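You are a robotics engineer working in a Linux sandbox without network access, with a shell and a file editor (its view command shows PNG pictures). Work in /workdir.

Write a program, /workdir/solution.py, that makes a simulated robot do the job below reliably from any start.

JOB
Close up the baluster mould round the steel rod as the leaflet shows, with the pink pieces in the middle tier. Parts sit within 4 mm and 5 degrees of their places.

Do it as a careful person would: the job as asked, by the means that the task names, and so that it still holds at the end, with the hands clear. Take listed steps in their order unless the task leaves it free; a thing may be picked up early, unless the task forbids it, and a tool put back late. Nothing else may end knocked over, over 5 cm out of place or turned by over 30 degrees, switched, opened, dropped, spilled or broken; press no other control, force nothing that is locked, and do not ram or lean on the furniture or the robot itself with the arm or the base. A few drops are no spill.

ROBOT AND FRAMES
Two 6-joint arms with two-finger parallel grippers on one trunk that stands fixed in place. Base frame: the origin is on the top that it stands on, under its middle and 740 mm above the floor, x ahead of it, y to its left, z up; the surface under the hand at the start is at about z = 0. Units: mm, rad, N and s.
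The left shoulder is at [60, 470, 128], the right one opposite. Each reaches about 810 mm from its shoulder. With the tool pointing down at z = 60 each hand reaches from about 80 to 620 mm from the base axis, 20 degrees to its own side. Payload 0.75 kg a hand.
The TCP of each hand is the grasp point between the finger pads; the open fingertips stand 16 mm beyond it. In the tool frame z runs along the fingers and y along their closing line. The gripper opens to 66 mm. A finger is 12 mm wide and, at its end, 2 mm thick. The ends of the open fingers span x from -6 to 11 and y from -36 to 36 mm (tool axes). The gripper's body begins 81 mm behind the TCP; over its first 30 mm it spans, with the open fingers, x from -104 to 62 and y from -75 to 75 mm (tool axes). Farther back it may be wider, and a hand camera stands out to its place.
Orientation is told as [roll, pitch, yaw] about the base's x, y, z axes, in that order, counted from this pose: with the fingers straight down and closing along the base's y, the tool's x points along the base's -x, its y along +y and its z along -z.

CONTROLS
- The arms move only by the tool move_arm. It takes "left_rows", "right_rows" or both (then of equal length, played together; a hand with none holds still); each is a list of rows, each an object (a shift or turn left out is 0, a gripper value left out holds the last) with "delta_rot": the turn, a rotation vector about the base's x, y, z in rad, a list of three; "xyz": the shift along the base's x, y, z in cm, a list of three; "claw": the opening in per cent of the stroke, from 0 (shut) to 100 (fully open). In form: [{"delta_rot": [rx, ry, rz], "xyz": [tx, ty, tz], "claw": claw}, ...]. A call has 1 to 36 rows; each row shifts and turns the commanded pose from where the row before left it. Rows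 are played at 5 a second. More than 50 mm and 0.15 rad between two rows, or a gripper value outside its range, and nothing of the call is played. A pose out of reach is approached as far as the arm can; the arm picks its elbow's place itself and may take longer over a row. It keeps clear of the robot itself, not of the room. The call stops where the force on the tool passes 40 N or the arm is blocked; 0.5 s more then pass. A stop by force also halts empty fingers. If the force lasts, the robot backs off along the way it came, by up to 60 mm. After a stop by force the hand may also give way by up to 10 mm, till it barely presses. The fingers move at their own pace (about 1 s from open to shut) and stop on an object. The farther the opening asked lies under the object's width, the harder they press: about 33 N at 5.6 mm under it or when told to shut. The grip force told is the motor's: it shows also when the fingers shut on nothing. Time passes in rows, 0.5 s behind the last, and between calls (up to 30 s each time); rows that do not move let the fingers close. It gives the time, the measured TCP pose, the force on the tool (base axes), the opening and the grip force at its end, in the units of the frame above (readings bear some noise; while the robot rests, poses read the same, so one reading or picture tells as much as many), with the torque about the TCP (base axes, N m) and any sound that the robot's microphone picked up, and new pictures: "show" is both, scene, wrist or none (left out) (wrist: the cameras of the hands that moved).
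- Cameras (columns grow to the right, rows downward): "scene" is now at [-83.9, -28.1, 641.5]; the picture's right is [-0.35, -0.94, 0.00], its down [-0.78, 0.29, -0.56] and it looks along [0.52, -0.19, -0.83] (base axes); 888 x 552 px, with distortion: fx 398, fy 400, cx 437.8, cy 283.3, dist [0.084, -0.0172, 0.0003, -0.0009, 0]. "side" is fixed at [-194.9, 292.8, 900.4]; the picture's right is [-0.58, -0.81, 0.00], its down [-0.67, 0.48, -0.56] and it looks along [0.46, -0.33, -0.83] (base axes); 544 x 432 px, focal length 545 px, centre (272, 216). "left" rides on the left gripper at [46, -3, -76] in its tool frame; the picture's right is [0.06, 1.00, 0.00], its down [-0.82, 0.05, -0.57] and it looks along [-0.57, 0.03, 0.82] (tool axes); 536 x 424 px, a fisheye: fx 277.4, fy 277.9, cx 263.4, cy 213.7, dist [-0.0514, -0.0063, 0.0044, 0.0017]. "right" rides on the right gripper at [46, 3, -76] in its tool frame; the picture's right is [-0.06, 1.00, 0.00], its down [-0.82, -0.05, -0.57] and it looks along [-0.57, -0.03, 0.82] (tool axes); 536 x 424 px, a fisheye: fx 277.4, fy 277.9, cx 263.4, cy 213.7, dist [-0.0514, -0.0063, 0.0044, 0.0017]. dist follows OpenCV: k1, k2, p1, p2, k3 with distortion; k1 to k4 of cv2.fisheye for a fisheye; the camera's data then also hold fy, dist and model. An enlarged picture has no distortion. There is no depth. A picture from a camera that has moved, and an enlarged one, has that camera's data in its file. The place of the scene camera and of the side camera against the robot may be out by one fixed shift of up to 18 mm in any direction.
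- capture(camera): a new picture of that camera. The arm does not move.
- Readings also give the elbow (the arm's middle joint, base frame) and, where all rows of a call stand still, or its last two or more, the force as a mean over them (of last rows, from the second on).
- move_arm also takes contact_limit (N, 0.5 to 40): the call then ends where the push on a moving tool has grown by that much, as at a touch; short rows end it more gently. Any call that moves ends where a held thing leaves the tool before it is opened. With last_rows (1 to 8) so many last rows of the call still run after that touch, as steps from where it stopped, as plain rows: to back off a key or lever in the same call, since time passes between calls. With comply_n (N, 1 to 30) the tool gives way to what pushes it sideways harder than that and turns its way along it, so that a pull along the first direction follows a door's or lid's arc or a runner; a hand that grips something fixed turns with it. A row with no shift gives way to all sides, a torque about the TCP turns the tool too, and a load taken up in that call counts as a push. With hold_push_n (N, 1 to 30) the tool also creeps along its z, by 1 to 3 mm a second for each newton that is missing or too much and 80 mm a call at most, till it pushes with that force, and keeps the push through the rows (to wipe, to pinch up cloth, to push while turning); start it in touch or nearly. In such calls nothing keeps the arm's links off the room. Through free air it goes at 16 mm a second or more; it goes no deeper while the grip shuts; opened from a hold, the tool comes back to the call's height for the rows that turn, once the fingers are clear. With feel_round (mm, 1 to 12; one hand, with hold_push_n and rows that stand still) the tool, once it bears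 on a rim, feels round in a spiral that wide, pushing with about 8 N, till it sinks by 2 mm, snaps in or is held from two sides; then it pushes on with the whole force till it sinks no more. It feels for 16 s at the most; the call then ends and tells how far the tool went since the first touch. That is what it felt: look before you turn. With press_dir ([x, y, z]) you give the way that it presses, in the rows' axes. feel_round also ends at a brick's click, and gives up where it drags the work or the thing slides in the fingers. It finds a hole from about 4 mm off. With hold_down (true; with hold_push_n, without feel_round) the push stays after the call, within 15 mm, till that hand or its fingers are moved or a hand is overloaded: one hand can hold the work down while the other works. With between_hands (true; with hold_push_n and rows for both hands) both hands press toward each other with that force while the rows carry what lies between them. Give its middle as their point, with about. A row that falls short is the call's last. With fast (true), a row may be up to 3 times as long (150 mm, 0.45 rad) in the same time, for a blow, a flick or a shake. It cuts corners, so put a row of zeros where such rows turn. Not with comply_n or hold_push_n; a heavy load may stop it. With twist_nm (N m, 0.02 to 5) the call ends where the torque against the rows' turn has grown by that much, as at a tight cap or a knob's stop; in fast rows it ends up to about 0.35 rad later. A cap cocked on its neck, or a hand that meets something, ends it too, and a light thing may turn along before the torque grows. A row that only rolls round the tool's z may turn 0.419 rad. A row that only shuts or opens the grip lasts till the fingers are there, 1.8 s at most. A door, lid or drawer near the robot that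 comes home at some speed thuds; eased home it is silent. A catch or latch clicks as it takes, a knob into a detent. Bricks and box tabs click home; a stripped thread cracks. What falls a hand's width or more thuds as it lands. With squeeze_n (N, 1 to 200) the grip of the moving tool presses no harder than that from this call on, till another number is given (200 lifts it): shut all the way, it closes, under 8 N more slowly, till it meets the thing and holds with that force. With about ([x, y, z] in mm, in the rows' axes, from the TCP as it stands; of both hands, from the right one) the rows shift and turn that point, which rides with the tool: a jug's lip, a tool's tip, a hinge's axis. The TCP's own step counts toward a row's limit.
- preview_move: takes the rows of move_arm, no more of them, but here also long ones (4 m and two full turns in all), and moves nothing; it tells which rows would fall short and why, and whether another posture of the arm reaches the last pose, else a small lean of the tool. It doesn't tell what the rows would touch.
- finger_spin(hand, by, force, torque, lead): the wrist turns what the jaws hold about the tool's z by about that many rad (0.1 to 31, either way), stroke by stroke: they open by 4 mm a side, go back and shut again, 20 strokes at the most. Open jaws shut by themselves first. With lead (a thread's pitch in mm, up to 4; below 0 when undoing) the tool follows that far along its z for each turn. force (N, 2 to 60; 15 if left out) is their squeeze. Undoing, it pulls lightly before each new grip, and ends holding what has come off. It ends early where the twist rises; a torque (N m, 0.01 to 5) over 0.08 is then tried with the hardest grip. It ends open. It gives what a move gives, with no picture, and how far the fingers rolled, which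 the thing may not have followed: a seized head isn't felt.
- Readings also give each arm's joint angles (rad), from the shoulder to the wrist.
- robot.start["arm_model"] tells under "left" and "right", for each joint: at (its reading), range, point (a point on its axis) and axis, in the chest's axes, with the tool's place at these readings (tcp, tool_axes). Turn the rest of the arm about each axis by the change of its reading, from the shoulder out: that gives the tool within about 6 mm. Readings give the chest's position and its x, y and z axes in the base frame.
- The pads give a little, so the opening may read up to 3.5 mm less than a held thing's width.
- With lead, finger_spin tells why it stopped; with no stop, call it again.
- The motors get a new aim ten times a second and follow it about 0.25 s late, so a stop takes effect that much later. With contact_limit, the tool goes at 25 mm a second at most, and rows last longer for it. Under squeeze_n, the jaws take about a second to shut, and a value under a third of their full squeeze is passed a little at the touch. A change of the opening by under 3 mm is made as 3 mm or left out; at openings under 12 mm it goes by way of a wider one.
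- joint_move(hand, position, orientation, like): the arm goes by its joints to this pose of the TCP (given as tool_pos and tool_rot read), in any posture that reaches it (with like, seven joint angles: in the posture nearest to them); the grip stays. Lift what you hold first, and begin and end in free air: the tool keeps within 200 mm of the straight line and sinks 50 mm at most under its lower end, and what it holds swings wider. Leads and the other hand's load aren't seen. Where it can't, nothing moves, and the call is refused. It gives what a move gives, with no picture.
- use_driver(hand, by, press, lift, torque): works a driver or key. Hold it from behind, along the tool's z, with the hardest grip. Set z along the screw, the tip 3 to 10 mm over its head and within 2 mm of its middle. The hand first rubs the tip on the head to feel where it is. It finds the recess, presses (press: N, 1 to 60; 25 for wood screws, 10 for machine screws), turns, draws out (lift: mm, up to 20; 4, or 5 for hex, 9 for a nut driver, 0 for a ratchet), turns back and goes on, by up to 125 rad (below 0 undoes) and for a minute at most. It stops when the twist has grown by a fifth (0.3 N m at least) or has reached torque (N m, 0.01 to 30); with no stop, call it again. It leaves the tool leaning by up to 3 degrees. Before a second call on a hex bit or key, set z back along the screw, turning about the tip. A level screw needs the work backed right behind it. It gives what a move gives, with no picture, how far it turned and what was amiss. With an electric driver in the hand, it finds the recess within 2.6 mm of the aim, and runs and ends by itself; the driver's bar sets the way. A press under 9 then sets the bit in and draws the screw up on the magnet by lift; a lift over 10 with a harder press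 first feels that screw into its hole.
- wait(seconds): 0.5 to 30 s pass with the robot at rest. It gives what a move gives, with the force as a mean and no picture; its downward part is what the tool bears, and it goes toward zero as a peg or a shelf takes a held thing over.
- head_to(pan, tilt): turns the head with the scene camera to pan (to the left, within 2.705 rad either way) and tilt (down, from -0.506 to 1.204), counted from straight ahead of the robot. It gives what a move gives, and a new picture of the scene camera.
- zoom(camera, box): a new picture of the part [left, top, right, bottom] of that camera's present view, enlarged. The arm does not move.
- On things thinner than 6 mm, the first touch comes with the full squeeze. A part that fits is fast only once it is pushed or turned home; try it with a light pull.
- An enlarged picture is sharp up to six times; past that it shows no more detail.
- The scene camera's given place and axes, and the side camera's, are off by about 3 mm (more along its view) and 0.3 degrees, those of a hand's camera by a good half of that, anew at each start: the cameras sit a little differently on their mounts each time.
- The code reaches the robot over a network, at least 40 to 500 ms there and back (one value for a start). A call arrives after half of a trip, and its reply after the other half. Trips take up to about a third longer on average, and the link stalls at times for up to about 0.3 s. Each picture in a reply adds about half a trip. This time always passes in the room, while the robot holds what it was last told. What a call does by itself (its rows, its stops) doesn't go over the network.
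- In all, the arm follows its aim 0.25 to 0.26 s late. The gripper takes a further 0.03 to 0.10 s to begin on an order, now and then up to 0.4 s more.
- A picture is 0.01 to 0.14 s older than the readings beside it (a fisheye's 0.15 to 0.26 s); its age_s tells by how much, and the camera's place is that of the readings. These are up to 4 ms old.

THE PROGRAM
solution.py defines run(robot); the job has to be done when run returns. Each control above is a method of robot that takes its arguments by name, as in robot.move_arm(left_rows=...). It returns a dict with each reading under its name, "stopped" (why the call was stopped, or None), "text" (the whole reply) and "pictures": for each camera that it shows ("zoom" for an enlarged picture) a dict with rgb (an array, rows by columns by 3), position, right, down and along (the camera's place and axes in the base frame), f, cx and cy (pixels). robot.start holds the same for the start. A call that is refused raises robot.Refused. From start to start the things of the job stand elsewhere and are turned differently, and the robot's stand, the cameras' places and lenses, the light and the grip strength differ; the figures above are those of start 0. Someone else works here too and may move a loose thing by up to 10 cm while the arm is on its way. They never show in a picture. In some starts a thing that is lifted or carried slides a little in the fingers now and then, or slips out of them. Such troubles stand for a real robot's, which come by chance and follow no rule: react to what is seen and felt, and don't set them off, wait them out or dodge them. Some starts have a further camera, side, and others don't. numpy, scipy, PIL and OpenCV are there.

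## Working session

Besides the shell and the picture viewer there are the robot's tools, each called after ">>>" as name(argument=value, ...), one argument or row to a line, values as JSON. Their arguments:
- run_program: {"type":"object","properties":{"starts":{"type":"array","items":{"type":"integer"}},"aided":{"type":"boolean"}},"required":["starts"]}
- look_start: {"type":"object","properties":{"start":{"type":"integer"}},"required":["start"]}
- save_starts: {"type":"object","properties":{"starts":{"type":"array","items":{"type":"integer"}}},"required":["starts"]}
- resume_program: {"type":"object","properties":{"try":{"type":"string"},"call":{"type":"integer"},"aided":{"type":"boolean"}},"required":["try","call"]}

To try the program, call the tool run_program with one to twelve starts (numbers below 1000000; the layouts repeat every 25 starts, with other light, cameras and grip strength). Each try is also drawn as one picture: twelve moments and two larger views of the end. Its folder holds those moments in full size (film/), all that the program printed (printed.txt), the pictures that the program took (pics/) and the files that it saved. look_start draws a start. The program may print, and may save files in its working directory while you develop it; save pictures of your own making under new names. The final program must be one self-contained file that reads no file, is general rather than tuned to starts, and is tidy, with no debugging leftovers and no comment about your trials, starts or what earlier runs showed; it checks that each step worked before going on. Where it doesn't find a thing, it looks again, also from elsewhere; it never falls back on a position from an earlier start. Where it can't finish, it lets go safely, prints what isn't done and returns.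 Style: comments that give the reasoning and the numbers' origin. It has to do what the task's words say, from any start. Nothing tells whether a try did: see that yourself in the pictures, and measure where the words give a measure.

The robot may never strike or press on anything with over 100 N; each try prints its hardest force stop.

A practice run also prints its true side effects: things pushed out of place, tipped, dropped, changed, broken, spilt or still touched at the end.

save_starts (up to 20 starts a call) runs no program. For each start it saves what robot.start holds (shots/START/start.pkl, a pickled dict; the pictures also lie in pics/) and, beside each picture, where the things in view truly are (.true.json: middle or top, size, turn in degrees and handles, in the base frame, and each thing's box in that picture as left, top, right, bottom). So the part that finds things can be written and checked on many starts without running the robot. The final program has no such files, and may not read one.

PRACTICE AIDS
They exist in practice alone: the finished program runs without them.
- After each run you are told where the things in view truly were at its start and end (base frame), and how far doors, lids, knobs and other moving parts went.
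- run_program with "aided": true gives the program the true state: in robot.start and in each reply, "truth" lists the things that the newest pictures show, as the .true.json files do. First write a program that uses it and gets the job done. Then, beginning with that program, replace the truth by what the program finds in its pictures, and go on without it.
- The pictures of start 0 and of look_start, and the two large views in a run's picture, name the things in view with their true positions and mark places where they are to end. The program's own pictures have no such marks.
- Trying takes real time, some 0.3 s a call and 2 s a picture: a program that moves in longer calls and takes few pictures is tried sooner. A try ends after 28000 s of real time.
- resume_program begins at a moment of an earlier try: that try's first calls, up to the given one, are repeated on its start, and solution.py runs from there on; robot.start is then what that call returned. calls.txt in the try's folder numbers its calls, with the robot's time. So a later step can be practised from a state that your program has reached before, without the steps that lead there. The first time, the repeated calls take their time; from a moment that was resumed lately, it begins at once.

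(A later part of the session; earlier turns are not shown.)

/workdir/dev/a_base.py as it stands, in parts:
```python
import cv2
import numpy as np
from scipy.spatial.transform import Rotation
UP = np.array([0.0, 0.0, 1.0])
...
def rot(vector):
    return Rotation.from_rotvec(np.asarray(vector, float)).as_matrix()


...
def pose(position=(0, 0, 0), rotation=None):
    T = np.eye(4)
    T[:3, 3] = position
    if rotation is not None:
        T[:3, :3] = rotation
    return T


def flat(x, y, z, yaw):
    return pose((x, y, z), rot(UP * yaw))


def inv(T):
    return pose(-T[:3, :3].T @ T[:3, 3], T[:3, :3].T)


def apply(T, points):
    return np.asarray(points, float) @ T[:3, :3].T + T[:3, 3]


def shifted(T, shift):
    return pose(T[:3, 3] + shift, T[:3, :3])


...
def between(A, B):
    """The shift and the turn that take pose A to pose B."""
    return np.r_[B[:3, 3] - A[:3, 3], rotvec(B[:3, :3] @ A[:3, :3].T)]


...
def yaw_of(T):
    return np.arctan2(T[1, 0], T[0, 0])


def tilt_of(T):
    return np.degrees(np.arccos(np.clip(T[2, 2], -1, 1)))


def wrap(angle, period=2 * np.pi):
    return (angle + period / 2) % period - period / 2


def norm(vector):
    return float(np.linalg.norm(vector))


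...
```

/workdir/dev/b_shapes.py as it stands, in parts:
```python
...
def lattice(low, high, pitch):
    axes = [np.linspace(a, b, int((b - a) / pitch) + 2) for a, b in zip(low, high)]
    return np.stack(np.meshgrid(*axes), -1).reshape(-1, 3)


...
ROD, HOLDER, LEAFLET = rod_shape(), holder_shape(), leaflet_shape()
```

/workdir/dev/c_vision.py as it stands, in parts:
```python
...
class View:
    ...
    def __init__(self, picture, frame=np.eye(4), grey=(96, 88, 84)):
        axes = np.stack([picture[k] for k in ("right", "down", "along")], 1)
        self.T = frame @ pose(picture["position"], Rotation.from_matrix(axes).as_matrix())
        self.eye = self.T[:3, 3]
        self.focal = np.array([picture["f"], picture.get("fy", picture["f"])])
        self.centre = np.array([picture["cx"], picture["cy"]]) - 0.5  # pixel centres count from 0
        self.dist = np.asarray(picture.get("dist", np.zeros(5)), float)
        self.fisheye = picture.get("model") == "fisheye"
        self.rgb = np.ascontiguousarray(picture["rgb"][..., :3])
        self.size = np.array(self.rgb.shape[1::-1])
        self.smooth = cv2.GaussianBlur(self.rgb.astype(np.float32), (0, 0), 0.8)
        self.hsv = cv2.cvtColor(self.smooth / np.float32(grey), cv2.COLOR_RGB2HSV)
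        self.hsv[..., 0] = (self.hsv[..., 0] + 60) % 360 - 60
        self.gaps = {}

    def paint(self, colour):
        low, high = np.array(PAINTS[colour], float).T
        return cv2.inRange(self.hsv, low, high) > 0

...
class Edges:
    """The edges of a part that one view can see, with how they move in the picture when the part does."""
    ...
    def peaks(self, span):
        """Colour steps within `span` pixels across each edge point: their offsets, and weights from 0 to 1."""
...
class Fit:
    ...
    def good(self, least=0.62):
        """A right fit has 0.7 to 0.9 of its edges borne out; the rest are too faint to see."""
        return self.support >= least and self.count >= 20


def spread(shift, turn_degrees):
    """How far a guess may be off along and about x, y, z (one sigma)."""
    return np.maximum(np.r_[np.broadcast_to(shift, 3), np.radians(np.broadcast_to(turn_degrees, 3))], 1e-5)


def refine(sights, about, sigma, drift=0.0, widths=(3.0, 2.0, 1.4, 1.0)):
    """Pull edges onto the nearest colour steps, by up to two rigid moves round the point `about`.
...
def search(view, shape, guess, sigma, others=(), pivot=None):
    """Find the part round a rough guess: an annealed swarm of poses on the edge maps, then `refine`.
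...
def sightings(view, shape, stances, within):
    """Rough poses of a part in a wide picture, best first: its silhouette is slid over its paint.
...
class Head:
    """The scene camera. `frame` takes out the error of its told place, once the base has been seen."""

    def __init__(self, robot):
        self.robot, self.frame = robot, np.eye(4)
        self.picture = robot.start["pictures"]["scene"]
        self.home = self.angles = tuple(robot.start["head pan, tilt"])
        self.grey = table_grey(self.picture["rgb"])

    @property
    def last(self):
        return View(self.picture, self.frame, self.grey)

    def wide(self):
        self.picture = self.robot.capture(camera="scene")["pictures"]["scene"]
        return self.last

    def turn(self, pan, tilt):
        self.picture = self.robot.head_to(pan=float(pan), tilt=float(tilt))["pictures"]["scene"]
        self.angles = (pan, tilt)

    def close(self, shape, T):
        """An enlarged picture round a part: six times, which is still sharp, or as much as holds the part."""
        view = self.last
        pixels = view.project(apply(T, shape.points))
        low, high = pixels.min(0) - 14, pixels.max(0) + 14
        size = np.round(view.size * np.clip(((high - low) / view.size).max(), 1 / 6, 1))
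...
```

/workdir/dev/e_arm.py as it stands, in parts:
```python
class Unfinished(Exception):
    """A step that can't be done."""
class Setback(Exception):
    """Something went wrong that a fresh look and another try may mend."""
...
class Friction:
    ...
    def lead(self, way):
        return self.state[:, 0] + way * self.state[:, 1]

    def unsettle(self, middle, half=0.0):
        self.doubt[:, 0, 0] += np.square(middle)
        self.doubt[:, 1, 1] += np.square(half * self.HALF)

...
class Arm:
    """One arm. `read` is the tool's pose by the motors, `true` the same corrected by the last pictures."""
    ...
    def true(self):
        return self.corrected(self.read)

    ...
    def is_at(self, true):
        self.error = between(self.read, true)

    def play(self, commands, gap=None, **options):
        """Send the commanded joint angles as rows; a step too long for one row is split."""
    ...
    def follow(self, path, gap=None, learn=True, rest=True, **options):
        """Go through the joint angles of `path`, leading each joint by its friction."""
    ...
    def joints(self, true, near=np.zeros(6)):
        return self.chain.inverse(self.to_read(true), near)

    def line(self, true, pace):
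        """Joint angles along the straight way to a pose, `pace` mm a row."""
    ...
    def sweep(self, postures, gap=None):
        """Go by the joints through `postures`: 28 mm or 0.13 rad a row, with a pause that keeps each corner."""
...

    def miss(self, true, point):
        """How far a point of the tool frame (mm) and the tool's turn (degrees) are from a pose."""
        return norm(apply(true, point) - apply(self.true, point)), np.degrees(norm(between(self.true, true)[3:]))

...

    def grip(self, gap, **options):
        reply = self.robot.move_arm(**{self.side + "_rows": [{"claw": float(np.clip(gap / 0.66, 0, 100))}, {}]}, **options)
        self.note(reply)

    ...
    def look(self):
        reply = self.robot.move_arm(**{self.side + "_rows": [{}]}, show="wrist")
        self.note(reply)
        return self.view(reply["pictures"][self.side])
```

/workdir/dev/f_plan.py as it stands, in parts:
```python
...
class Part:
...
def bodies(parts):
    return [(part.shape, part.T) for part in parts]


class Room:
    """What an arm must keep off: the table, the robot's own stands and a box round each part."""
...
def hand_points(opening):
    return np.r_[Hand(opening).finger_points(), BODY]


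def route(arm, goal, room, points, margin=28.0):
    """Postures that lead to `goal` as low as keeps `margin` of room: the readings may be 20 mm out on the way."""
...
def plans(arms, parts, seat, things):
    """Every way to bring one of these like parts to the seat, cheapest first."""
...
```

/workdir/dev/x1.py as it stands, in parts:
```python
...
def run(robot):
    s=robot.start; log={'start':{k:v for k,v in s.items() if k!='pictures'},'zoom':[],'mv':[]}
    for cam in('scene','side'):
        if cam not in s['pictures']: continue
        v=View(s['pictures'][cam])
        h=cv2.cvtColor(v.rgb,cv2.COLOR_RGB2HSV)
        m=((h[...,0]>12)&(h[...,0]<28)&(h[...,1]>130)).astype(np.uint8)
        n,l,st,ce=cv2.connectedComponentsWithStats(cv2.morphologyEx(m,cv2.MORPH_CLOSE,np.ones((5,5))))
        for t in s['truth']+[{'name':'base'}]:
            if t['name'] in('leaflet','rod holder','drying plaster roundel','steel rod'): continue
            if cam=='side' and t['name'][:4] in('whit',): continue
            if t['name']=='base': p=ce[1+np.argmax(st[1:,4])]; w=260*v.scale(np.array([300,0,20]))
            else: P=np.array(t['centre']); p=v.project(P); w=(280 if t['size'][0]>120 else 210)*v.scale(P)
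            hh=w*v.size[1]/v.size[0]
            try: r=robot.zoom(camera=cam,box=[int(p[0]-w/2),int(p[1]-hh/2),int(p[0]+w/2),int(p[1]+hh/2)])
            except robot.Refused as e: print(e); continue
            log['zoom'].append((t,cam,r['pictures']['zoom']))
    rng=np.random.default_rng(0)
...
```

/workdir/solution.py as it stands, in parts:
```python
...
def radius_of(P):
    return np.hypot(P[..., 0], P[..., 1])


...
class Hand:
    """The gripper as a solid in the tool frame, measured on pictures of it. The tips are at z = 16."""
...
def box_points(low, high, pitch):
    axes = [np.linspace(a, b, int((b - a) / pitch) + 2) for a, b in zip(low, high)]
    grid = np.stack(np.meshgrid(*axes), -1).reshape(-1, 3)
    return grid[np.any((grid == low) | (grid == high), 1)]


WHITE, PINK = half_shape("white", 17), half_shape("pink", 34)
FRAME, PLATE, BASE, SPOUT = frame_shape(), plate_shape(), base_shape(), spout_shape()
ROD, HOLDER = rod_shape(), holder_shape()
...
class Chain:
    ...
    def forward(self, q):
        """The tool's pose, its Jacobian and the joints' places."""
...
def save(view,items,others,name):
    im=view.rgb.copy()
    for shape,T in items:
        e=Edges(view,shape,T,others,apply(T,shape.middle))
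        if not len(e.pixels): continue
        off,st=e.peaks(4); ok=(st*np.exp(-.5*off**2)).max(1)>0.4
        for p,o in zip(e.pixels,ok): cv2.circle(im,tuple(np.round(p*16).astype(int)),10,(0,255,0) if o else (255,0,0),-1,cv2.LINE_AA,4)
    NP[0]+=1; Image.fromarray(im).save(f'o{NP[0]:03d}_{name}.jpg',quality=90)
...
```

```bash
cd /workdir; cat > dev/g_job.py <<'E'
# ----------------------------------------------------------------------------- the job
# The leaflet's steps: the part, the height of its foot, and its turn against the base.
STEPS = [("rod", ROD, 6, 0),
         ("far half of tier 1", WHITE, 30, 0), ("near half of tier 1", WHITE, 30, np.pi), ("lower frame", FRAME, 72, 0),
         ("far half of tier 2", PINK, 80, 0), ("near half of tier 2", PINK, 80, np.pi), ("upper frame", FRAME, 122, 0),
         ("far half of tier 3", WHITE, 130, 0), ("near half of tier 3", WHITE, 130, np.pi),
         ("top plate", PLATE, 172, 0), ("spout", SPOUT, 182, 0)]
KIT = [("rod holder", HOLDER, 1), ("white half", WHITE, 4), ("pink half", PINK, 2), ("frame", FRAME, 2),
       ("top plate", PLATE, 1), ("spout", SPOUT, 1)]
PERIOD = {WHITE: 360, PINK: 360, FRAME: 180, PLATE: 180, BASE: 180, HOLDER: 90, SPOUT: 1}
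PARKED = np.array([0, -0.15, 1.57, 0, 1.72, 0])  # drawn in, fingers down, outside the scene camera's view of the parts


def on_table(point, margin):
    return -margin < point[0] < 720 + margin and abs(point[1]) < 720 + margin


def stances(shape):
    return [flat(0, 0, 0, np.radians(angle)) for angle in range(0, PERIOD[shape], 10)]


class Job:
    def __init__(self, robot):
        self.head = Head(robot)
        self.arms = [Arm(robot, "left"), Arm(robot, "right")]
        self.others, self.loose, self.stack = [], [], []

    @property
    def things(self):
        return self.others + self.loose + self.stack

    def besides(self, part):
        return [thing for thing in self.things if thing is not part]

    # ------------------------------------------------------------------------- finding
    def find(self, view, shape, count, sigma=spread((6, 6, 1.5), (0.3, 0.3, 6))):
        """Up to `count` parts of a kind that aren't known yet, each borne out by an enlarged picture."""
        found, tried = [], []
        for _, T in sightings(view, shape, stances(shape), on_table):
            middle = apply(T, shape.middle)
            known = [thing.middle for thing in self.things if thing.shape is shape] + [apply(F, shape.middle) for F in found]
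            if any(norm(middle - point) < 45 for point in known):
                continue
            if any(norm(between(T, old)[3:]) < 0.6 and norm(middle - apply(old, shape.middle)) < 30 for old in tried):
                continue
            tried.append(T)
            fit = search(self.head.close(shape, T), shape, T, sigma, bodies(self.things))
            if fit.good():
                found.append(fit.T)
            if len(found) == count or len(tried) > count + 7:
                break
        return found

    def survey(self):
        for arm in self.arms:  # up first: the hands start only a little above the rod
            arm.sweep([arm.q + [0, -0.2, 0.08, 0, 0.1, 0], np.r_[arm.q[0], PARKED[1:]], PARKED])
        view = self.head.wide()
        found = self.find(view, BASE, 1, spread(10, (1, 1, 6)))
        if not found:
            raise Unfinished("the base isn't found")
        T = found[0]
        level = flat(T[0, 3], T[1, 3], 0, wrap(yaw_of(T), np.pi) % -np.pi)
        self.head.frame = flat(T[0, 3], T[1, 3], 0, yaw_of(T)) @ inv(T)
        self.stack.append(Part("base", BASE, level))
        view = self.head.last
        leans = [flat(0, 0, 0, np.radians(angle)) @ pose(rotation=rot([-0.47, 0, 0])) for angle in range(-120, -59, 5)]
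        self.others += [Part("leaflet", LEAFLET, T) for _, T in sightings(view, LEAFLET, leans, on_table)[:1]]
        for name, shape, count in KIT:
            found = [Part(name, shape, T) for T in self.find(view, shape, count)]
            if len(found) < count:
                raise Unfinished(f"a {name} isn't found")
            (self.others if shape is HOLDER else self.loose).extend(found)
        self.loose.append(Part("rod", ROD, self.others[-1].T @ pose((0, 0, 6))))

    # ------------------------------------------------------------------------- measuring
    def settle(self, arm, part, wrist, scene, marks, sigma, starts):
        """Fit the part and the hand to both cameras at once, from the best of some (part, hand) first moves.

        The scene camera sees the part in the room; the hand's camera sees it, and the fixed `marks`, from the hand.
        """
        shape, around = part.shape, bodies(self.besides(part))
        best = None
        for of_part, of_hand in starts:
            T, hand, view = of_part @ part.T, of_hand @ arm.true, wrist.moved(of_hand)
            fingers = [(Hand(arm.opening, ()), hand)]
            sights = [(scene, shape, T, around + [(Hand(arm.opening), hand)], (1, 0)),
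                      (view, shape, T, around + fingers, (1, -1))]
            sights += [(view, mark.shape, mark.T, [(shape, T)] + fingers + [b for b in around if b[1] is not mark.T], (0, -1))
                       for mark in marks]
            moves, fits = refine(sights, apply(T, shape.middle), np.r_[sigma, spread(3, 1)])
            merit = sum(fit.support * fit.count ** 0.5 for fit in fits) / (1 + sum(fit.count ** 0.5 for fit in fits))
            if best is None or merit > best[0]:
                best = (merit, moves[0] @ T, moves[1] @ hand, fits)
        return best

    def sight_loose(self, arm, part, rough):
        """Measure a part on the table and the hand against it. Raises Setback where it isn't there any more."""
        wrist, scene = arm.look(), self.head.close(part.shape, part.T)
        mark = next(thing for thing in self.others if thing.shape is HOLDER) if part.shape is ROD else part
        starts = [(np.eye(4), np.eye(4))]
        around = bodies(self.besides(mark))
        sigma = spread(9, 2.5) if rough else spread(3, 1)
        fit = search(wrist, mark.shape, mark.T, sigma, around + [(Hand(arm.opening, ()), arm.true)], arm.true[:3, 3])
        starts.append((np.eye(4), mark.T @ inv(fit.T)))
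        sigma = spread(0.5, (0.7, 0.7, 0.01)) if part.shape is ROD else spread((1, 1, 0.3), (0.1, 0.1, 1))
        merit, T, hand, fits = self.settle(arm, part, wrist, scene, [mark] * (mark is not part), sigma, starts)
        if merit < 0.55:
            raise Setback(f"the {part.name} isn't where it was")
        part.T = T
        arm.is_at(hand)

    def sight_held(self, arm, part, rough, marks):
        """Measure the part in the fingers, in the room and in the hand."""
        wrist = arm.look()
        part.T = arm.true @ arm.held
        shape, around = part.shape, bodies(self.besides(part))
        scene = self.head.close(shape, part.T)
        fingers = [(Hand(arm.opening, ()), arm.true)]
        turn = (3, 3, 0.01) if PERIOD.get(shape, 1) == 1 else 3
        slid = search(wrist, shape, part.T, spread(2, turn), fingers, arm.true[:3, 3]).T @ inv(part.T)
        starts = [(np.eye(4), np.eye(4)), (slid, np.eye(4))]
        sigma = spread(7, 2) if rough else spread(2.5, 0.8)
        T = slid @ part.T
        move = search(scene, shape, T, sigma, around + [(Hand(arm.opening), arm.true)]).T @ inv(T)
        starts.append((move @ slid, move))
        for mark in marks[-1:]:
            hidden = [(shape, T)] + fingers + [b for b in around if b[1] is not mark.T]
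            move = mark.T @ inv(search(wrist, mark.shape, mark.T, sigma, hidden, arm.true[:3, 3]).T)
            starts.append((move @ slid, move))
        merit, T, hand, fits = self.settle(arm, part, wrist, scene, marks, spread(3, turn), starts)
        if merit < 0.5:
            raise Setback(f"the {part.name} isn't seen in the fingers")
        part.T, arm.held = T, inv(hand) @ T
        arm.is_at(hand)

    # ------------------------------------------------------------------------- moving
    def travel(self, arm, goal, gap=None, part=None):
        points = hand_points(max(arm.opening, gap or 0))
        if part is not None:
            load = np.concatenate([box_points(low, high, 14) for low, high in part.shape.boxes])
            points = np.r_[points, apply(arm.held, load)]
        if not arm.sweep(route(arm, goal, Room(self.besides(part)), points), gap):
            raise Setback(f"the {arm.side} arm met something on its way")

    def park(self, arm):
        if abs(arm.q - PARKED).max() > 0.15:
            self.travel(arm, PARKED)

    def pick(self, plan):
        arm, part, way = plan.arm, plan.part, HANDLING[plan.part.shape]
        part.T = plan.start
        self.travel(arm, arm.joints(part.T @ plan.grasp @ pose((0, 0, -STANDOFF))), way.gap)
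        self.sight_loose(arm, part, True)
        for back, within in ((32, 1.5), (0, 1.0)):
            arm.move(part.T @ plan.grasp @ pose((0, 0, -back)), within)
            self.sight_loose(arm, part, False)
        goal = part.T @ plan.grasp
        if arm.miss(goal)[0] > 1.3:
            arm.move(goal, 1.0)
        arm.grip(0)
        if not way.width[0] < arm.opening < way.width[1]:
            raise Setback(f"the fingers shut to {arm.opening} mm on the {part.name}")
        arm.held = inv(arm.true) @ part.T
        arm.friction.unsettle(0.006)
        arm.move(shifted(arm.true, UP * way.lift), 5, pace=8)
        self.sight_held(arm, part, False, [])

    def place(self, plan):
        arm, part, way, seat = plan.arm, plan.part, HANDLING[plan.part.shape], plan.seat
        marks = self.stack[-3:]
        marks = [mark for mark in marks if mark.shape is not ROD]

        def aim(shift):
            """The hand's pose that has the part at this shift from its seat."""
            return shifted(seat, plan.axes @ shift) @ inv(arm.held)

        def foot():
            return apply(arm.held, part.shape.middle * [1, 1, 0])

        self.travel(arm, arm.joints(aim(plan.entry)), part=part)
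        self.sight_held(arm, part, True, marks)
        if part.shape in (FRAME, PLATE):
            arm.move(aim(plan.entry), 3, point=foot())
        arm.move(aim(way.steps[0]), 1.5, pace=12, point=foot())
        self.sight_held(arm, part, False, marks)
        hover = way.steps[-1]
        for attempt in range(6):
            for _ in range(4):
                arm.move(aim(hover), 0.6, pace=6, point=foot(), tries=4)
                self.sight_held(arm, part, False, marks)
                if astray(part, seat) < 1.0:
                    break
            arm.follow(arm.line(aim((0, 0, -3)), 3), learn=False)
            self.sight_held(arm, part, False, marks)
            if seated(part, seat):
                break
        else:
            raise Setback(f"the {part.name} doesn't go into its seat")
        arm.relax()
        arm.held = None
        arm.grip(arm.opening + 9)
        arm.friction.unsettle(0.006)
        arm.move(arm.true @ pose((0, 0, -50)), 6, pace=8)
        self.loose.remove(part)
        self.stack.append(part)
        hidden = bodies(self.besides(part)) + [(Hand(arm.opening), arm.true)]
        fit = search(self.head.close(part.shape, part.T), part.shape, part.T, spread(1.5, 1), hidden)
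        part.T = fit.T

    def seat_for(self, shape, height, turn):
        return self.stack[0].T @ flat(0, 0, height, turn)

    def do(self, name, shape, height, turn):
        seat = self.seat_for(shape, height, turn)
        options = plans(self.arms, [part for part in self.loose if part.shape is shape], seat, self.things)
        if not options:
            raise Unfinished(f"no arm can take the {name}")
        plan = options[0]
        plan.axes = seat[:3, :3]
        for arm in self.arms:
            if arm is not plan.arm:
                self.park(arm)
        self.pick(plan)
        self.place(plan)


def astray(part, seat):
    """How far sideways the part's foot is from where it is to go, at the worst of its corners."""
    shape = part.shape
    corners = lattice(shape.low * [1, 1, 0], shape.high * [1, 1, 0], 999) * (0.6 if shape in (FRAME, PLATE) else 1)
    if shape in (ROD, SPOUT):
        corners = corners * 0
    return radius_of(apply(part.T, corners) - apply(seat, corners)).max()


def seated(part, seat):
    foot = part.shape.middle * [1, 1, 0]
    return abs(apply(part.T, foot)[2] - seat[2, 3]) < (8 if part.shape is ROD else 2.5) and tilt_of(part.T) < 3


def run(robot):
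    job = Job(robot)
    job.survey()
    for step in STEPS:
        job.do(*step)
    for arm in job.arms:
        job.park(arm)
E
python3 - <<'E'
p='/workdir/dev/e_arm.py'; s=open(p).read()
s=s.replace("def miss(self, true, point):","def miss(self, true, point=(0, 0, 16)):")
s=s.replace('''    def grip(self''','''    def relax(self):
        """Take the spring out of the joints, so that the hand doesn't jump when it lets go."""
        self.play([self.q + self.friction.lead(0)] * 2)

    def grip(self''')
open(p,'w').write(s)
p='/workdir/dev/c_vision.py'; s=open(p).read()
s=s.replace('''        self.eye = self.T[:3, 3]
''','')
s=s.replace('''    def paint(self, colour):''','''    @property
    def eye(self):
        return self.T[:3, 3]

    def moved(self, move):
        view = copy.copy(self)
        view.T = move @ self.T
        return view

    def paint(self, colour):''')
open(p,'w').write(s)
p='/workdir/dev/a_base.py'; s=open(p).read()
s=s.replace("import cv2\n","import copy\n\nimport cv2\n")
open(p,'w').write(s)
E
cat > dev/hooks.py <<'E'


# ---- development hooks
from PIL import Image
import time as _time
np.set_printoptions(precision=1,suppress=True,linewidth=200)
def ps(T): return f"{T[:3,3]} r{np.degrees(Rotation.from_matrix(T[:3,:3]).as_euler('ZYX')[::-1])}"
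def dd(A,B): return between(A,B)*[1,1,1,57.3,57.3,57.3]
_LOG=open('log.txt','w'); _N=[0]; _J=[None]
def log(*a): print(f"[{_N[0]} t{max(a_.reply['time_s'] for a_ in _J[0].arms):.0f}]" if _J[0] else '',*a,file=_LOG,flush=True)
_print=print
def print(*a,**k):
    _print(*a,**k)
    if 'file' not in k: log('PRINT',*a)
def overlay(view,items,others):
    im=view.rgb.copy()
    for shape,T in items:
        e=Edges(view,shape,T,[o for o in others+items if o[1] is not T],apply(T,shape.middle))
        if not len(e.pixels): continue
        off,st=e.peaks(4); ok=(st*np.exp(-.5*off**2)).max(1)>0.4
        for p,o in zip(e.pixels,ok): cv2.circle(im,tuple(np.round(p*16).astype(int)),9,(0,255,0) if o else (255,0,0),-1,cv2.LINE_AA,4)
    return im
def wrapm(cls,name):
    def deco(f):
        old=getattr(cls,name); setattr(cls,name,lambda self,*a,**k: f(old,self,*a,**k))
    return deco
class Counting:
    def __init__(s,r): s._r=r; s.start=r.start; s.Refused=r.Refused
    def __getattr__(s,n):
        f=getattr(s._r,n)
        def g(**k): _N[0]+=1; return f(**k)
        return g
@wrapm(Job,'__init__')
def _(old,self,robot): old(self,Counting(robot)); _J[0]=self
@wrapm(Job,'survey')
def _(old,self):
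    try: old(self)
    finally:
        log('frame',ps(self.head.frame))
        for t in self.things: log(' ',t.name,ps(t.T))
@wrapm(Job,'settle')
def _(old,self,arm,part,wrist,scene,marks,sigma,starts):
    r=old(self,arm,part,wrist,scene,marks,sigma,starts); merit,T,hand,fits=r
    around=bodies([t for t in self.besides(part) if t not in marks])
    a=overlay(scene,[(part.shape,T)],bodies(self.besides(part))+[(Hand(arm.opening),hand)])
    b=overlay(wrist.moved(hand@inv(arm.true)),[(part.shape,T)]+bodies(marks),around+[(Hand(arm.opening,()),hand)])
    o=np.zeros((max(a.shape[0],b.shape[0]),a.shape[1]+b.shape[1],3),np.uint8); o[:a.shape[0],:a.shape[1]]=a; o[:b.shape[0],a.shape[1]:]=b
    Image.fromarray(o).save(f'o{_N[0]:04d}.jpg',quality=88)
    p=getattr(self,'_plan',None); extra=''
    if p is not None and arm.held is not None:
        extra=f"inhand{dd(p.grasp,inv(T)@hand)}"
        if len(marks): S=p.seat; f=part.shape.middle*[1,1,0]; extra+=f" OFF{apply(T,f)-apply(S,f)}{dd(S,T)[3:]}"
    elif p is not None: extra=f"off{dd(T@p.grasp,hand)} part moved{dd(part.T,T)[[0,1,5]]}"
    log(f"  see m{merit:.2f}",' '.join(f'{f.support:.2f}/{f.count}' for f in fits),'dhand',dd(arm.true,hand),extra)
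    return r
@wrapm(Arm,'move')
def _(old,self,true,*a,**k):
    n=_N[0]; r=old(self,true,*a,**k); log('  move',r,_N[0]-n,'calls',np.round(self.miss(true,k.get('point',(0,0,16))),1),'F',np.round(self.reply[self.side+'_ft_force'])); return r
@wrapm(Arm,'grip')
def _(old,self,*a,**k): old(self,*a,**k); log('  grip',self.opening,self.squeeze)
@wrapm(Job,'travel')
def _(old,self,arm,goal,*a,**k):
    old(self,arm,goal,*a,**k); log('  travel',arm.side,'miss',dd(arm.chain.forward(goal),arm.read),'q',np.round(arm.q,2).tolist(),'err',arm.error*[1,1,1,57,57,57])
@wrapm(Job,'pick')
def _(old,self,plan):
    self._plan=plan; G=plan.grasp
    log('PICK',plan.part.name,plan.arm.side,f"lean{np.degrees(np.arccos(-G[2,2])):.0f}{'u' if G[2,0]>0 else 'd'} cost{plan.cost:.1f}",ps(plan.start),'entry',plan.entry); old(self,plan)
@wrapm(Job,'place')
def _(old,self,plan):
    log('PLACE'); old(self,plan); f=plan.part.shape.middle*[1,1,0]
    print('placed',plan.part.name,apply(plan.part.T,f)-apply(plan.seat,f),dd(plan.seat,plan.part.T)[3:],'call',_N[0])
E
cat > build.sh <<'E'
#!/bin/sh
# build.sh [extra dev files]: with no arguments, the clean program
cd /workdir; cat dev/[a-z]_*.py "$@" > solution.py; python3 -c "import ast;ast.parse(open('solution.py').read())"; wc -l solution.py
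E
chmod +x build.sh; ./build.sh dev/hooks.py
```

```text
1393 solution.py
```

>>> run_program(
  starts=[4],
)

```text
start 4: the program crashed; ended at 430 s after 227 calls; force stops 0; side effects: baluster piece0 is still touched; picture: runs/008_start4/film.png
truly, at the start (base frame, mm): steel rod middle [482.0, 307.0, 101.0], turned -88.0 degrees; white mould piece middle [157.0, 144.0, 25.0], turned -93.0 degrees; white mould piece middle [413.0, 364.0, 25.0], turned 89.0 degrees; blue frame middle [275.0, -183.0, 8.0], turned -15.0 degrees; pink mould piece middle [234.0, 323.0, 25.0], turned -101.0 degrees; pink mould piece middle [467.0, 159.0, 25.0], turned 101.0 degrees; blue frame middle [249.0, -396.0, 8.0], turned -161.0 degrees; white mould piece middle [289.0, 187.0, 25.0], turned -78.0 degrees; white mould piece middle [322.0, 360.0, 25.0], turned 79.0 degrees; green top plate middle [466.0, -203.0, 10.0], turned -93.0 degrees; pouring spout middle [473.0, -2.0, 19.0], turned -168.0 degrees; rod holder middle [482.0, 307.0, 18.0], turned -88.0 degrees; drying plaster roundel middle [680.0, 550.0, 13.0], turned -90.0 degrees; leaflet middle [646.0, 63.0, 133.0], turned -93.0 degrees
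truly, at the end (base frame, mm): steel rod middle [320.0, 0.0, 105.0], turned -151.0 degrees; white mould piece middle [343.0, 0.0, 59.0], turned -90.0 degrees; white mould piece middle [413.0, 364.0, 25.0], turned 89.0 degrees; blue frame middle [275.0, -183.0, 8.0], turned -15.0 degrees; pink mould piece middle [234.0, 323.0, 25.0], turned -101.0 degrees; pink mould piece middle [467.0, 159.0, 25.0], turned 101.0 degrees; blue frame middle [249.0, -396.0, 8.0], turned -161.0 degrees; white mould piece middle [289.0, 187.0, 25.0], turned -78.0 degrees; white mould piece middle [322.0, 360.0, 25.0], turned 79.0 degrees; green top plate middle [466.0, -203.0, 10.0], turned -93.0 degrees; pouring spout middle [473.0, -2.0, 19.0], turned -168.0 degrees; leaflet middle [646.0, 63.0, 133.0], turned -93.0 degrees; rod holder middle [482.0, 307.0, 18.0], turned -88.0 degrees
placed rod [ 0.7 -0.2  1.9] [-0.2 -0.1 -0.3] call 132
Traceback (most recent call last):
  File "solution.py", line 1320, in run
    job.do(*step)
    ~~~~~~^^^^^^^
  File "solution.py", line 1299, in do
    self.place(plan)
    ~~~~~~~~~~^^^^^^
  File "solution.py", line 1347, in <lambda>
    old=getattr(cls,name); setattr(cls,name,lambda self,*a,**k: f(old,self,*a,**k))
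                                                                ~^^^^^^^^^^^^^^^^^
  File "solution.py", line 1392, in _
    log('PLACE'); old(self,plan); f=plan.part.shape.middle*[1,1,0]
                  ~~~^^^^^^^^^^^
  File "solution.py", line 1273, in place
    raise Setback(f"the {part.name} doesn't go into its seat")
<run_path>.Setback: the white half doesn't go into its seat
```

```bash
cd /workdir; cut -c1-210 runs/008_start4/log.txt
```

```text
[16 t7] frame [-0.  -0.  -0.3] r[-0.   0.2 -0. ]
[16 t7]   leaflet [559.6  49.1  -0. ] r[-26.9   0.  -90. ]
[16 t7]   rod holder [481.  296.5  -2.8] r[0.2 0.1 2.6]
[16 t7]   white half [264.6 170.7  -0.2] r[  0.    0.  -77.7]
[16 t7]   white half [132.3 132.7  -0.6] r[  0.1  -0.  -92.4]
[16 t7]   white half [431.1 351.7  -0.2] r[-0.1 -0.  89.4]
[16 t7]   white half [339.4 344.2   0.3] r[-0.   0.1 79.3]
[16 t7]   pink half [485.3 151.7  -0.2] r[ -0.1   0.  101.6]
[16 t7]   pink half [209.5 314.9  -0.6] r[   0.1    0.  -101.2]
[16 t7]   frame [ 246.9 -407.8    0. ] r[-0.   0.1 19. ]
[16 t7]   frame [ 272.4 -194.6    0.3] r[ -0.2  -0.  165.5]
[16 t7]   top plate [ 464.3 -214.4    0.2] r[-0.1 -0.  87.3]
[16 t7]   spout [470.7 -13.1  -0.2] r[-0.  -0.   2.3]
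[16 t7]   rod [481.  296.5   3.2] r[0.2 0.1 2.6]
[16 t7]   base [317.2 -11.8   0. ] r[  0.    0.  -89.9]
[16 t7] PICK rod left lean40d cost1.4 [481.  296.5   3.2] r[  -0.1    0.1 -117.4] entry (0, 0, 62)
[17 t28]   travel left miss [-0.   0.6 -7.2  1.9  0.8 -0.3] q [-0.79, 0.66, 1.13, 0.68, 1.63, -1.92] err [0. 0. 0. 0. 0. 0.]
[19 t29]   see m0.58 0.37/185 0.59/172 0.86/164 dhand [  2.2 -16.3   4.5   1.4  -2.8  -0.4] off[-19.9 -58.9  54.3   3.6  -1.9  -0.8] part moved[ 0.1 -0.  -0. ]
[21 t34]   move True 2 calls [1.5 0.5] F [-5.  6. -6.]
[23 t34]   see m0.62 0.35/95 0.64/176 0.87/138 dhand [ 1.   1.5 -1.  -0.   0.3 -0.3] off[ -8.5 -16.2  22.4   0.1   0.3   0.1] part moved[-0.  -0.2  0. ]
[27 t42]   move True 4 calls [0.6 0.1] F [ 2. -2.  1.]
[29 t43]   see m0.67 0.35/62 0.78/152 0.82/125 dhand [ 0.1 -0.7  0.1  0.1 -0.  -0.1] off[ 0.6 -1.   0.6  0.3 -0.1 -0.1] part moved[ 0.  -0.1 -0. ]
[30 t47]   grip 6.9 30.0
[31 t50]   move True 1 calls [3.2 0.1] F [-5.  4. -7.]
[33 t51]   see m0.60 0.48/125 0.75/176 dhand [ 1.6 -0.8  0.1  0.9  0.4  0. ] inhand[ 1.5  1.5  1.3 -0.4 -0.3 -0.1]
[33 t51] PLACE
[34 t57]   travel left miss [ 1.9  1.6 -0.4 -0.2  0.1  0. ] q [-1.31, 0.64, 1.1, 0.66, 1.26, -1.5] err [  4.9 -16.3   3.8   2.4  -2.   -0.9]
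[36 t58]   see m0.91 0.00/0 0.96/174 0.93/257 dhand [-7.9 -3.7  1.1 -2.3 -0.4  0.4] inhand[ 0.3  0.4  1.3 -0.2 -0.9 -0.1] OFF[-5.8 -7.1 62.8][-2.3 -0.8  0.5]
[38 t64]   move True 2 calls [0.7 0.3] F [-3. 10. -5.]
[40 t65]   see m0.91 0.00/0 0.96/171 0.92/283 dhand [-0.4  0.1 -0.6  0.  -0.2 -0.1] inhand[ 0.4  0.3 -0.1 -0.1 -0.8 -0.3] OFF[-0.6 -0.6 39.2][-0.2 -0.   0.1]
[44 t74]   move False 4 calls [1.5 0.2] F [-4. 14. -5.]
[46 t75]   see m0.88 0.00/0 0.91/174 0.92/296 dhand [-0.6  0.1 -0.1 -0.  -0.1 -0.1] inhand[ 0.2  0.   0.9 -0.1 -0.2 -0.3] OFF[-2.1 -0.5 24.7][ 0.   0.5 -0.3]
[49 t82]   move True 3 calls [0.5 0.1] F [ 1. -4. -3.]
[51 t83]   see m0.90 0.00/0 0.93/174 0.92/294 dhand [-0.2 -0.1  0.1 -0.1 -0.1 -0. ] inhand[ 0.5  0.3  0.8 -0.1 -0.7 -0.3] OFF[ 1.4 -0.4 27.6][-0.1 -0.5 -0. ]
[54 t90]   move True 3 calls [0.5 0.2] F [  2. -10.  -2.]
[56 t91]   see m0.90 0.00/0 0.94/172 0.92/294 dhand [-0.   0.3 -0.1  0.  -0.   0.1] inhand[ 0.8  0.3  0.5 -0.  -0.6 -0.3] OFF[ 0.4 -0.3 27.5][ 0.1 -0.  -0.2]
[59 t97]   see m0.90 0.00/0 0.94/164 0.92/277 dhand [-0.1 -0.8  0.4 -0.1  0.2 -0.1] inhand[ 1.7 -0.  -0.1  2.   6.7 -0.3] OFF[ 1.  -2.1 21.9][ 0.4  4.9 -0.9]
[63 t106]   move False 4 calls [2.  0.2] F [  4. -18.   0.]
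[65 t108]   see m0.90 0.00/0 0.93/180 0.92/276 dhand [-0.5 -0.6  0.4 -0.1  0.1 -0.1] inhand[ 1.4 -0.  -0.4  0.7  6.4 -0.5] OFF[-0.  -5.  27.4][-1.6 -0.3 -0.1]
[69 t116]   move False 4 calls [2.2 0.3] F [ 0. -2. -1.]
[71 t117]   see m0.88 0.00/0 0.89/180 0.92/274 dhand [-0.3 -0.2 -0.   0.  -0.2 -0. ] inhand[ 1.2  0.2 -0.4  0.4  7.  -0.6] OFF[-2.6  0.1 25. ][-0.   0.7 -0. ]
[75 t126]   move False 4 calls [1.9 0.4] F [-2.  8. -4.]
[77 t127]   see m0.90 0.00/0 0.95/179 0.92/261 dhand [ 0.4  0.   0.1 -0.   0.2 -0. ] inhand[ 1.2  0.1 -0.6  0.3  6.4 -0.6] OFF[ 2.2 -1.  29.1][-0.4 -0.6  0.2]
[81 t135]   move True 4 calls [0.4 0.1] F [ 0. -7. -2.]
[83 t136]   see m0.90 0.00/0 0.94/178 0.93/271 dhand [-0.3  0.1 -0.1 -0.  -0.1  0. ] inhand[ 1.4  0.3 -1.2  0.3  6.6 -0.6] OFF[-0.3 -0.1 28. ][-0.1 -0.  -0. ]
[86 t142]   see m0.89 0.00/0 0.91/173 0.93/253 dhand [-0.3 -0.1  0.3 -0.   0.  -0.1] inhand[ 2.2 -0.7 -1.3  1.9 14.4 -0.7] OFF[-0.8 -1.1 20.7][ 0.6  5.6 -0.3]
[90 t152]   move False 4 calls [0.6 0.2] F [ 0. -1. -2.]
[92 t153]   see m0.89 0.00/0 0.92/173 0.93/243 dhand [-0.7 -1.   0.4 -0.1  0.2 -0.2] inhand[ 1.4 -0.1 -0.6  0.8 14.3 -1. ] OFF[-1.6 -2.7 26.2][-1.2  0.  -0.2]
[96 t161]   move False 4 calls [1.2 0.2] F [ 1. -5.  1.]
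[98 t162]   see m0.90 0.00/0 0.92/176 0.93/239 dhand [-0.1 -0.2 -0.1  0.  -0.1  0. ] inhand[ 1.5  0.  -0.6  0.6 14.1 -1. ] OFF[ 0.2  0.2 25.7][ 0.  -0.2 -0.1]
[101 t168]   see m0.88 0.00/0 0.88/163 0.94/228 dhand [-0.5 -0.3  0.1 -0.1  0.1 -0.2] inhand[ 3.  -0.1 -1.   1.8 21.7 -1.2] OFF[ 0.6  0.9 18.5][ 0.2  5.3 -0.4]
[105 t178]   move False 4 calls [1.2 0.3] F [-2.  6. -2.]
[107 t178]   see m0.88 0.00/0 0.89/163 0.94/211 dhand [-0.7 -0.7  0.3 -0.1  0.1 -0.1] inhand[ 2.1  0.  -1.1  0.8 22.3 -1.4] OFF[-2.8 -2.4 26.1][-0.9  0.8  0.1]
[111 t187]   move False 4 calls [1.9 0.3] F [-2.  9. -4.]
[113 t188]   see m0.88 0.89/7 0.88/166 0.95/198 dhand [ 0.4  0.7 -0.1 -0.1  0.2 -0.2] inhand[ 3.3 -0.2 -4.8  0.6 23.8 -1.6] OFF[-0.2  1.2 29.9][-0.3  1.8  0.3]
[117 t196]   move False 4 calls [1.6 0.2] F [ 1. -7. -2.]
[119 t197]   see m0.89 0.99/13 0.87/166 0.95/212 dhand [-0.1 -0.5  0.1 -0.   0.  -0.1] inhand[ 2.8  0.1 -5.1  0.6 23.8 -1.7] OFF[-0.7 -1.1 26.1][-0.2  0.1  0.1]
[123 t206]   move False 4 calls [1.7 0.2] F [-1.  6. -2.]
[125 t207]   see m0.88 1.00/11 0.87/166 0.93/210 dhand [-0.5 -0.2 -0.1  0.  -0.2  0. ] inhand[ 3.  -0.1 -5.2  0.5 24.1 -1.7] OFF[-0.5  0.7 26.9][-0.   0.1  0. ]
[128 t213]   see m0.89 0.97/17 0.89/161 0.93/292 dhand [ 0.1 -0.4 -0.3 -0.1  0.2 -0.1] inhand[ 3.5 -0.2 -5.3  1.5 24.6 -1.6] OFF[0.9 0.2 2.6][ 1.   0.2 -0.3]
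[130 t218]   grip 16.0 0.0
[131 t221]   move True 1 calls [4.8 0.6] F [ 1. -8. -2.]
[132 t221] PRINT placed rod [ 0.7 -0.2  1.9] [-0.2 -0.1 -0.3] call 132
[133 t232]   travel left miss [ 1.8  0.3  5.6 -0.8 -0.8  0.1] q [0.01, -0.15, 1.55, -0.01, 1.72, 0.01] err [ -7.5 -23.7   5.4  -0.6  -2.1  -1.9]
[133 t232] PICK white half right lean34u cost1.1 [132.3 132.7  -0.6] r[  0.1  -0.  -92.4] entry (0, 48, 38)
[134 t240]   travel right miss [  1.1  -5.4 -13.7  -3.2   0.2   0.3] q [1.29, 0.65, 1.26, 0.32, 0.77, 2.75] err [0. 0. 0. 0. 0. 0.]
[136 t241]   see m0.80 0.84/304 0.80/368 dhand [-8.9 -4.7 15.5 -4.2 -4.2 -2.2] off[ -1.8 -51.   64.3  -7.4  -4.1  -2. ] part moved[-0.1 -0.   0. ]
[142 t254]   move False 6 calls [1.9 0.2] F [ 4. 10.  3.]
[144 t254]   see m0.84 0.82/312 0.91/308 dhand [ 11.2  -7.9 -11.4   5.6   5.9  -0.8] off[ 13.2 -25.5  13.2   5.7   5.8  -0.7] part moved[-0. -0. -0.]
[150 t266]   move False 6 calls [2.1 0.2] F [ 2.  7. -3.]
[152 t267]   see m0.80 0.83/166 0.82/352 dhand [-3.1  0.2 -0.7  0.9 -0.1  0.3] off[-3.4  0.2 -2.6  0.7 -0.1  0.2] part moved[ 0.  0. -0.]
[155 t274]   move True 3 calls [0.8 0.3] F [-1. -6. -0.]
[156 t276]   grip 22.1 30.2
[158 t280]   move True 2 calls [0.8 0.2] F [ 2. 15. -3.]
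[160 t281]   see m0.78 0.82/208 0.80/316 dhand [-1.6 -0.2  0.2  0.   0.5  0.4] inhand[ 2.3  0.9  0.8 -0.2 -0.4  4.7]
[160 t281] PLACE
[161 t293]   travel right miss [ 1.9 -0.6  3.6  0.2 -0.9 -0.6] q [0.78, 0.81, 0.92, 0.49, 1.16, 2.12] err [ -2.5 -12.7   3.6   2.2   2.3  -2.2]
[163 t294]   see m0.85 0.95/249 0.77/314 0.91/138 dhand [ 2.2 -0.3  2.1  0.7 -1.1 -0.2] inhand[ 1.9  0.9  0.4 -0.2 -0.4  4.8] OFF[54.3  0.  43.9][ 0.9 -2.1 -0.9]
[166 t304]   move True 3 calls [1.3 0.4] F [-8. -9. -5.]
[168 t305]   see m0.85 0.94/245 0.80/314 0.87/114 dhand [ 0.6  0.5 -0.4 -0.2  0.  -0.3] inhand[ 1.5  0.8  0.6 -0.3 -0.4  4.8] OFF[ 8.3 -0.3 16.3][-0.4  0.2 -0.4]
[172 t316]   move False 4 calls [0.8 0.1] F [-3. -3. -6.]
[174 t316]   see m0.86 0.95/245 0.80/314 0.91/104 dhand [ 0.3 -0.2 -0.2 -0.2  0.1 -0.1] inhand[ 1.6  0.7  0.4 -0.3 -0.5  4.8] OFF[0.  0.1 9.8][-0.2  0.1 -0.2]
[177 t324]   see m0.84 0.96/244 0.77/315 0.86/110 dhand [ 0.4 -0.3  0.1  0.1 -0.1 -0.1] inhand[ 1.8  0.8  0.6 -0.   0.3  4.5] OFF[0.9 0.9 6. ][ 0.   0.1 -0. ]
[180 t333]   move True 3 calls [0.5 0.1] F [-5. -5. -6.]
[182 t334]   see m0.85 0.95/243 0.78/313 0.88/104 dhand [-0.3  0.1  0.2 -0.   0.1  0.1] inhand[ 2.2  0.5  0.7 -0.1  0.2  4.4] OFF[ 0.6  0.5 10.6][ 0.1 -0.1  0.2]
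[185 t341]   see m0.86 0.95/242 0.80/313 0.90/123 dhand [ 0.3 -0.2 -0.1 -0.  -0.1 -0.1] inhand[2.1 0.5 0.4 0.1 0.9 4.2] OFF[1.2 1.1 6.2][ 0.1 -0.1 -0.1]
[189 t352]   move False 4 calls [2.4 0.2] F [-8. -8. -4.]
[191 t353]   see m0.86 0.95/242 0.80/315 0.91/101 dhand [-0.1  0.2  0.1 -0.1  0.1  0.1] inhand[2.  0.7 0.6 0.  0.9 4.2] OFF[ 0.8  0.1 12.5][-0.2  0.2  0. ]
[194 t361]   see m0.85 0.95/242 0.77/313 0.91/121 dhand [ 0.5 -0.4 -0.1  0.   0.  -0.1] inhand[2.3 0.5 0.4 0.2 1.5 3.9] OFF[1.9 1.9 6.7][ 0.4  0.1 -0.4]
[198 t371]   move False 4 calls [1.2 0.1] F [-5. -5. -3.]
[200 t372]   see m0.85 0.96/239 0.78/314 0.91/98 dhand [-0.4  0.2 -0.1 -0.  -0.   0. ] inhand[2.3 0.3 0.3 0.2 1.5 3.9] OFF[-0.5 -0.5 11. ][ 0.  -0.2  0. ]
[203 t380]   see m0.86 0.95/242 0.79/313 0.92/120 dhand [ 0.5 -0.3  0.1 -0.  -0.1 -0.1] inhand[2.4 0.7 0.4 0.3 2.1 3.7] OFF[1.2 1.  6.1][ 0.1 -0.1 -0.2]
[207 t390]   move False 4 calls [0.9 0.2] F [ 2.  3. -5.]
[209 t392]   see m0.86 0.95/240 0.79/314 0.93/101 dhand [-0.3  0.2  0.3 -0.   0.   0.1] inhand[ 2.3 -0.   0.8  0.2  2.1  3.7] OFF[1.  0.4 9.3][-0.1 -0.   0.1]
[213 t402]   move False 4 calls [0.7 0.2] F [ 5.  4. -0.]
[215 t403]   see m0.86 0.96/237 0.79/313 0.92/100 dhand [-0.  -0.1 -0.1 -0.  -0.   0. ] inhand[2.2 0.3 0.5 0.3 2.1 3.7] OFF[ 0.4 -0.5 10.3][-0.1 -0.1 -0.1]
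[218 t410]   see m0.85 0.95/239 0.77/308 0.92/119 dhand [ 0.4 -0.3 -0.2  0.1  0.  -0.1] inhand[2.6 0.3 0.4 0.4 2.5 3.3] OFF[0.9 0.9 5.8][ 0.3 -0.  -0.3]
[222 t421]   move False 4 calls [1.3 0.1] F [-0. -0. -5.]
[224 t422]   see m0.85 0.96/239 0.79/310 0.88/106 dhand [-0.2  0.2  0.3 -0.  -0.   0.1] inhand[2.3 0.3 0.5 0.4 2.4 3.3] OFF[0.7 0.1 9.3][ 0.1 -0.1  0. ]
[227 t429]   see m0.85 0.95/240 0.77/313 0.92/119 dhand [ 0.1 -0.3 -0.2  0.1 -0.  -0.1] inhand[2.3 0.1 0.8 0.6 1.1 3.3] OFF[0.8 0.9 4.4][ 1.8  0.2 -0.1]
```

```bash
cd /workdir; cat > mont.sh <<'E'
#!/bin/bash
# mont.sh run n1 n2 ... : stack overlays
d=$1; shift
python3 - "$d" "$@" <<'P'
import sys,glob
from PIL import Image, ImageDraw
d=glob.glob('/workdir/runs/'+sys.argv[1]+'*')[0]
ims=[]
for n in sys.argv[2:]:
    im=Image.open(f'{d}/o{int(n):04d}.jpg'); ImageDraw.Draw(im).text((5,5),n,fill=(255,255,0)); ims.append(im)
cols=1 if len(ims)<=2 else 2; w=max(i.width for i in ims); h=max(i.height for i in ims)
o=Image.new('RGB',(w*cols,h*((len(ims)+cols-1)//cols)))
for k,i in enumerate(ims): o.paste(i,(w*(k%cols),h*(k//cols)))
if cols==2: o=o.resize((o.width*2//3,o.height*2//3),Image.LANCZOS)
o.save('/workdir/v/t.jpg',quality=90)
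P
E
chmod +x mont.sh; ./mont.sh 008 19 29 56 59 177 227
```

```text
(no output)
```

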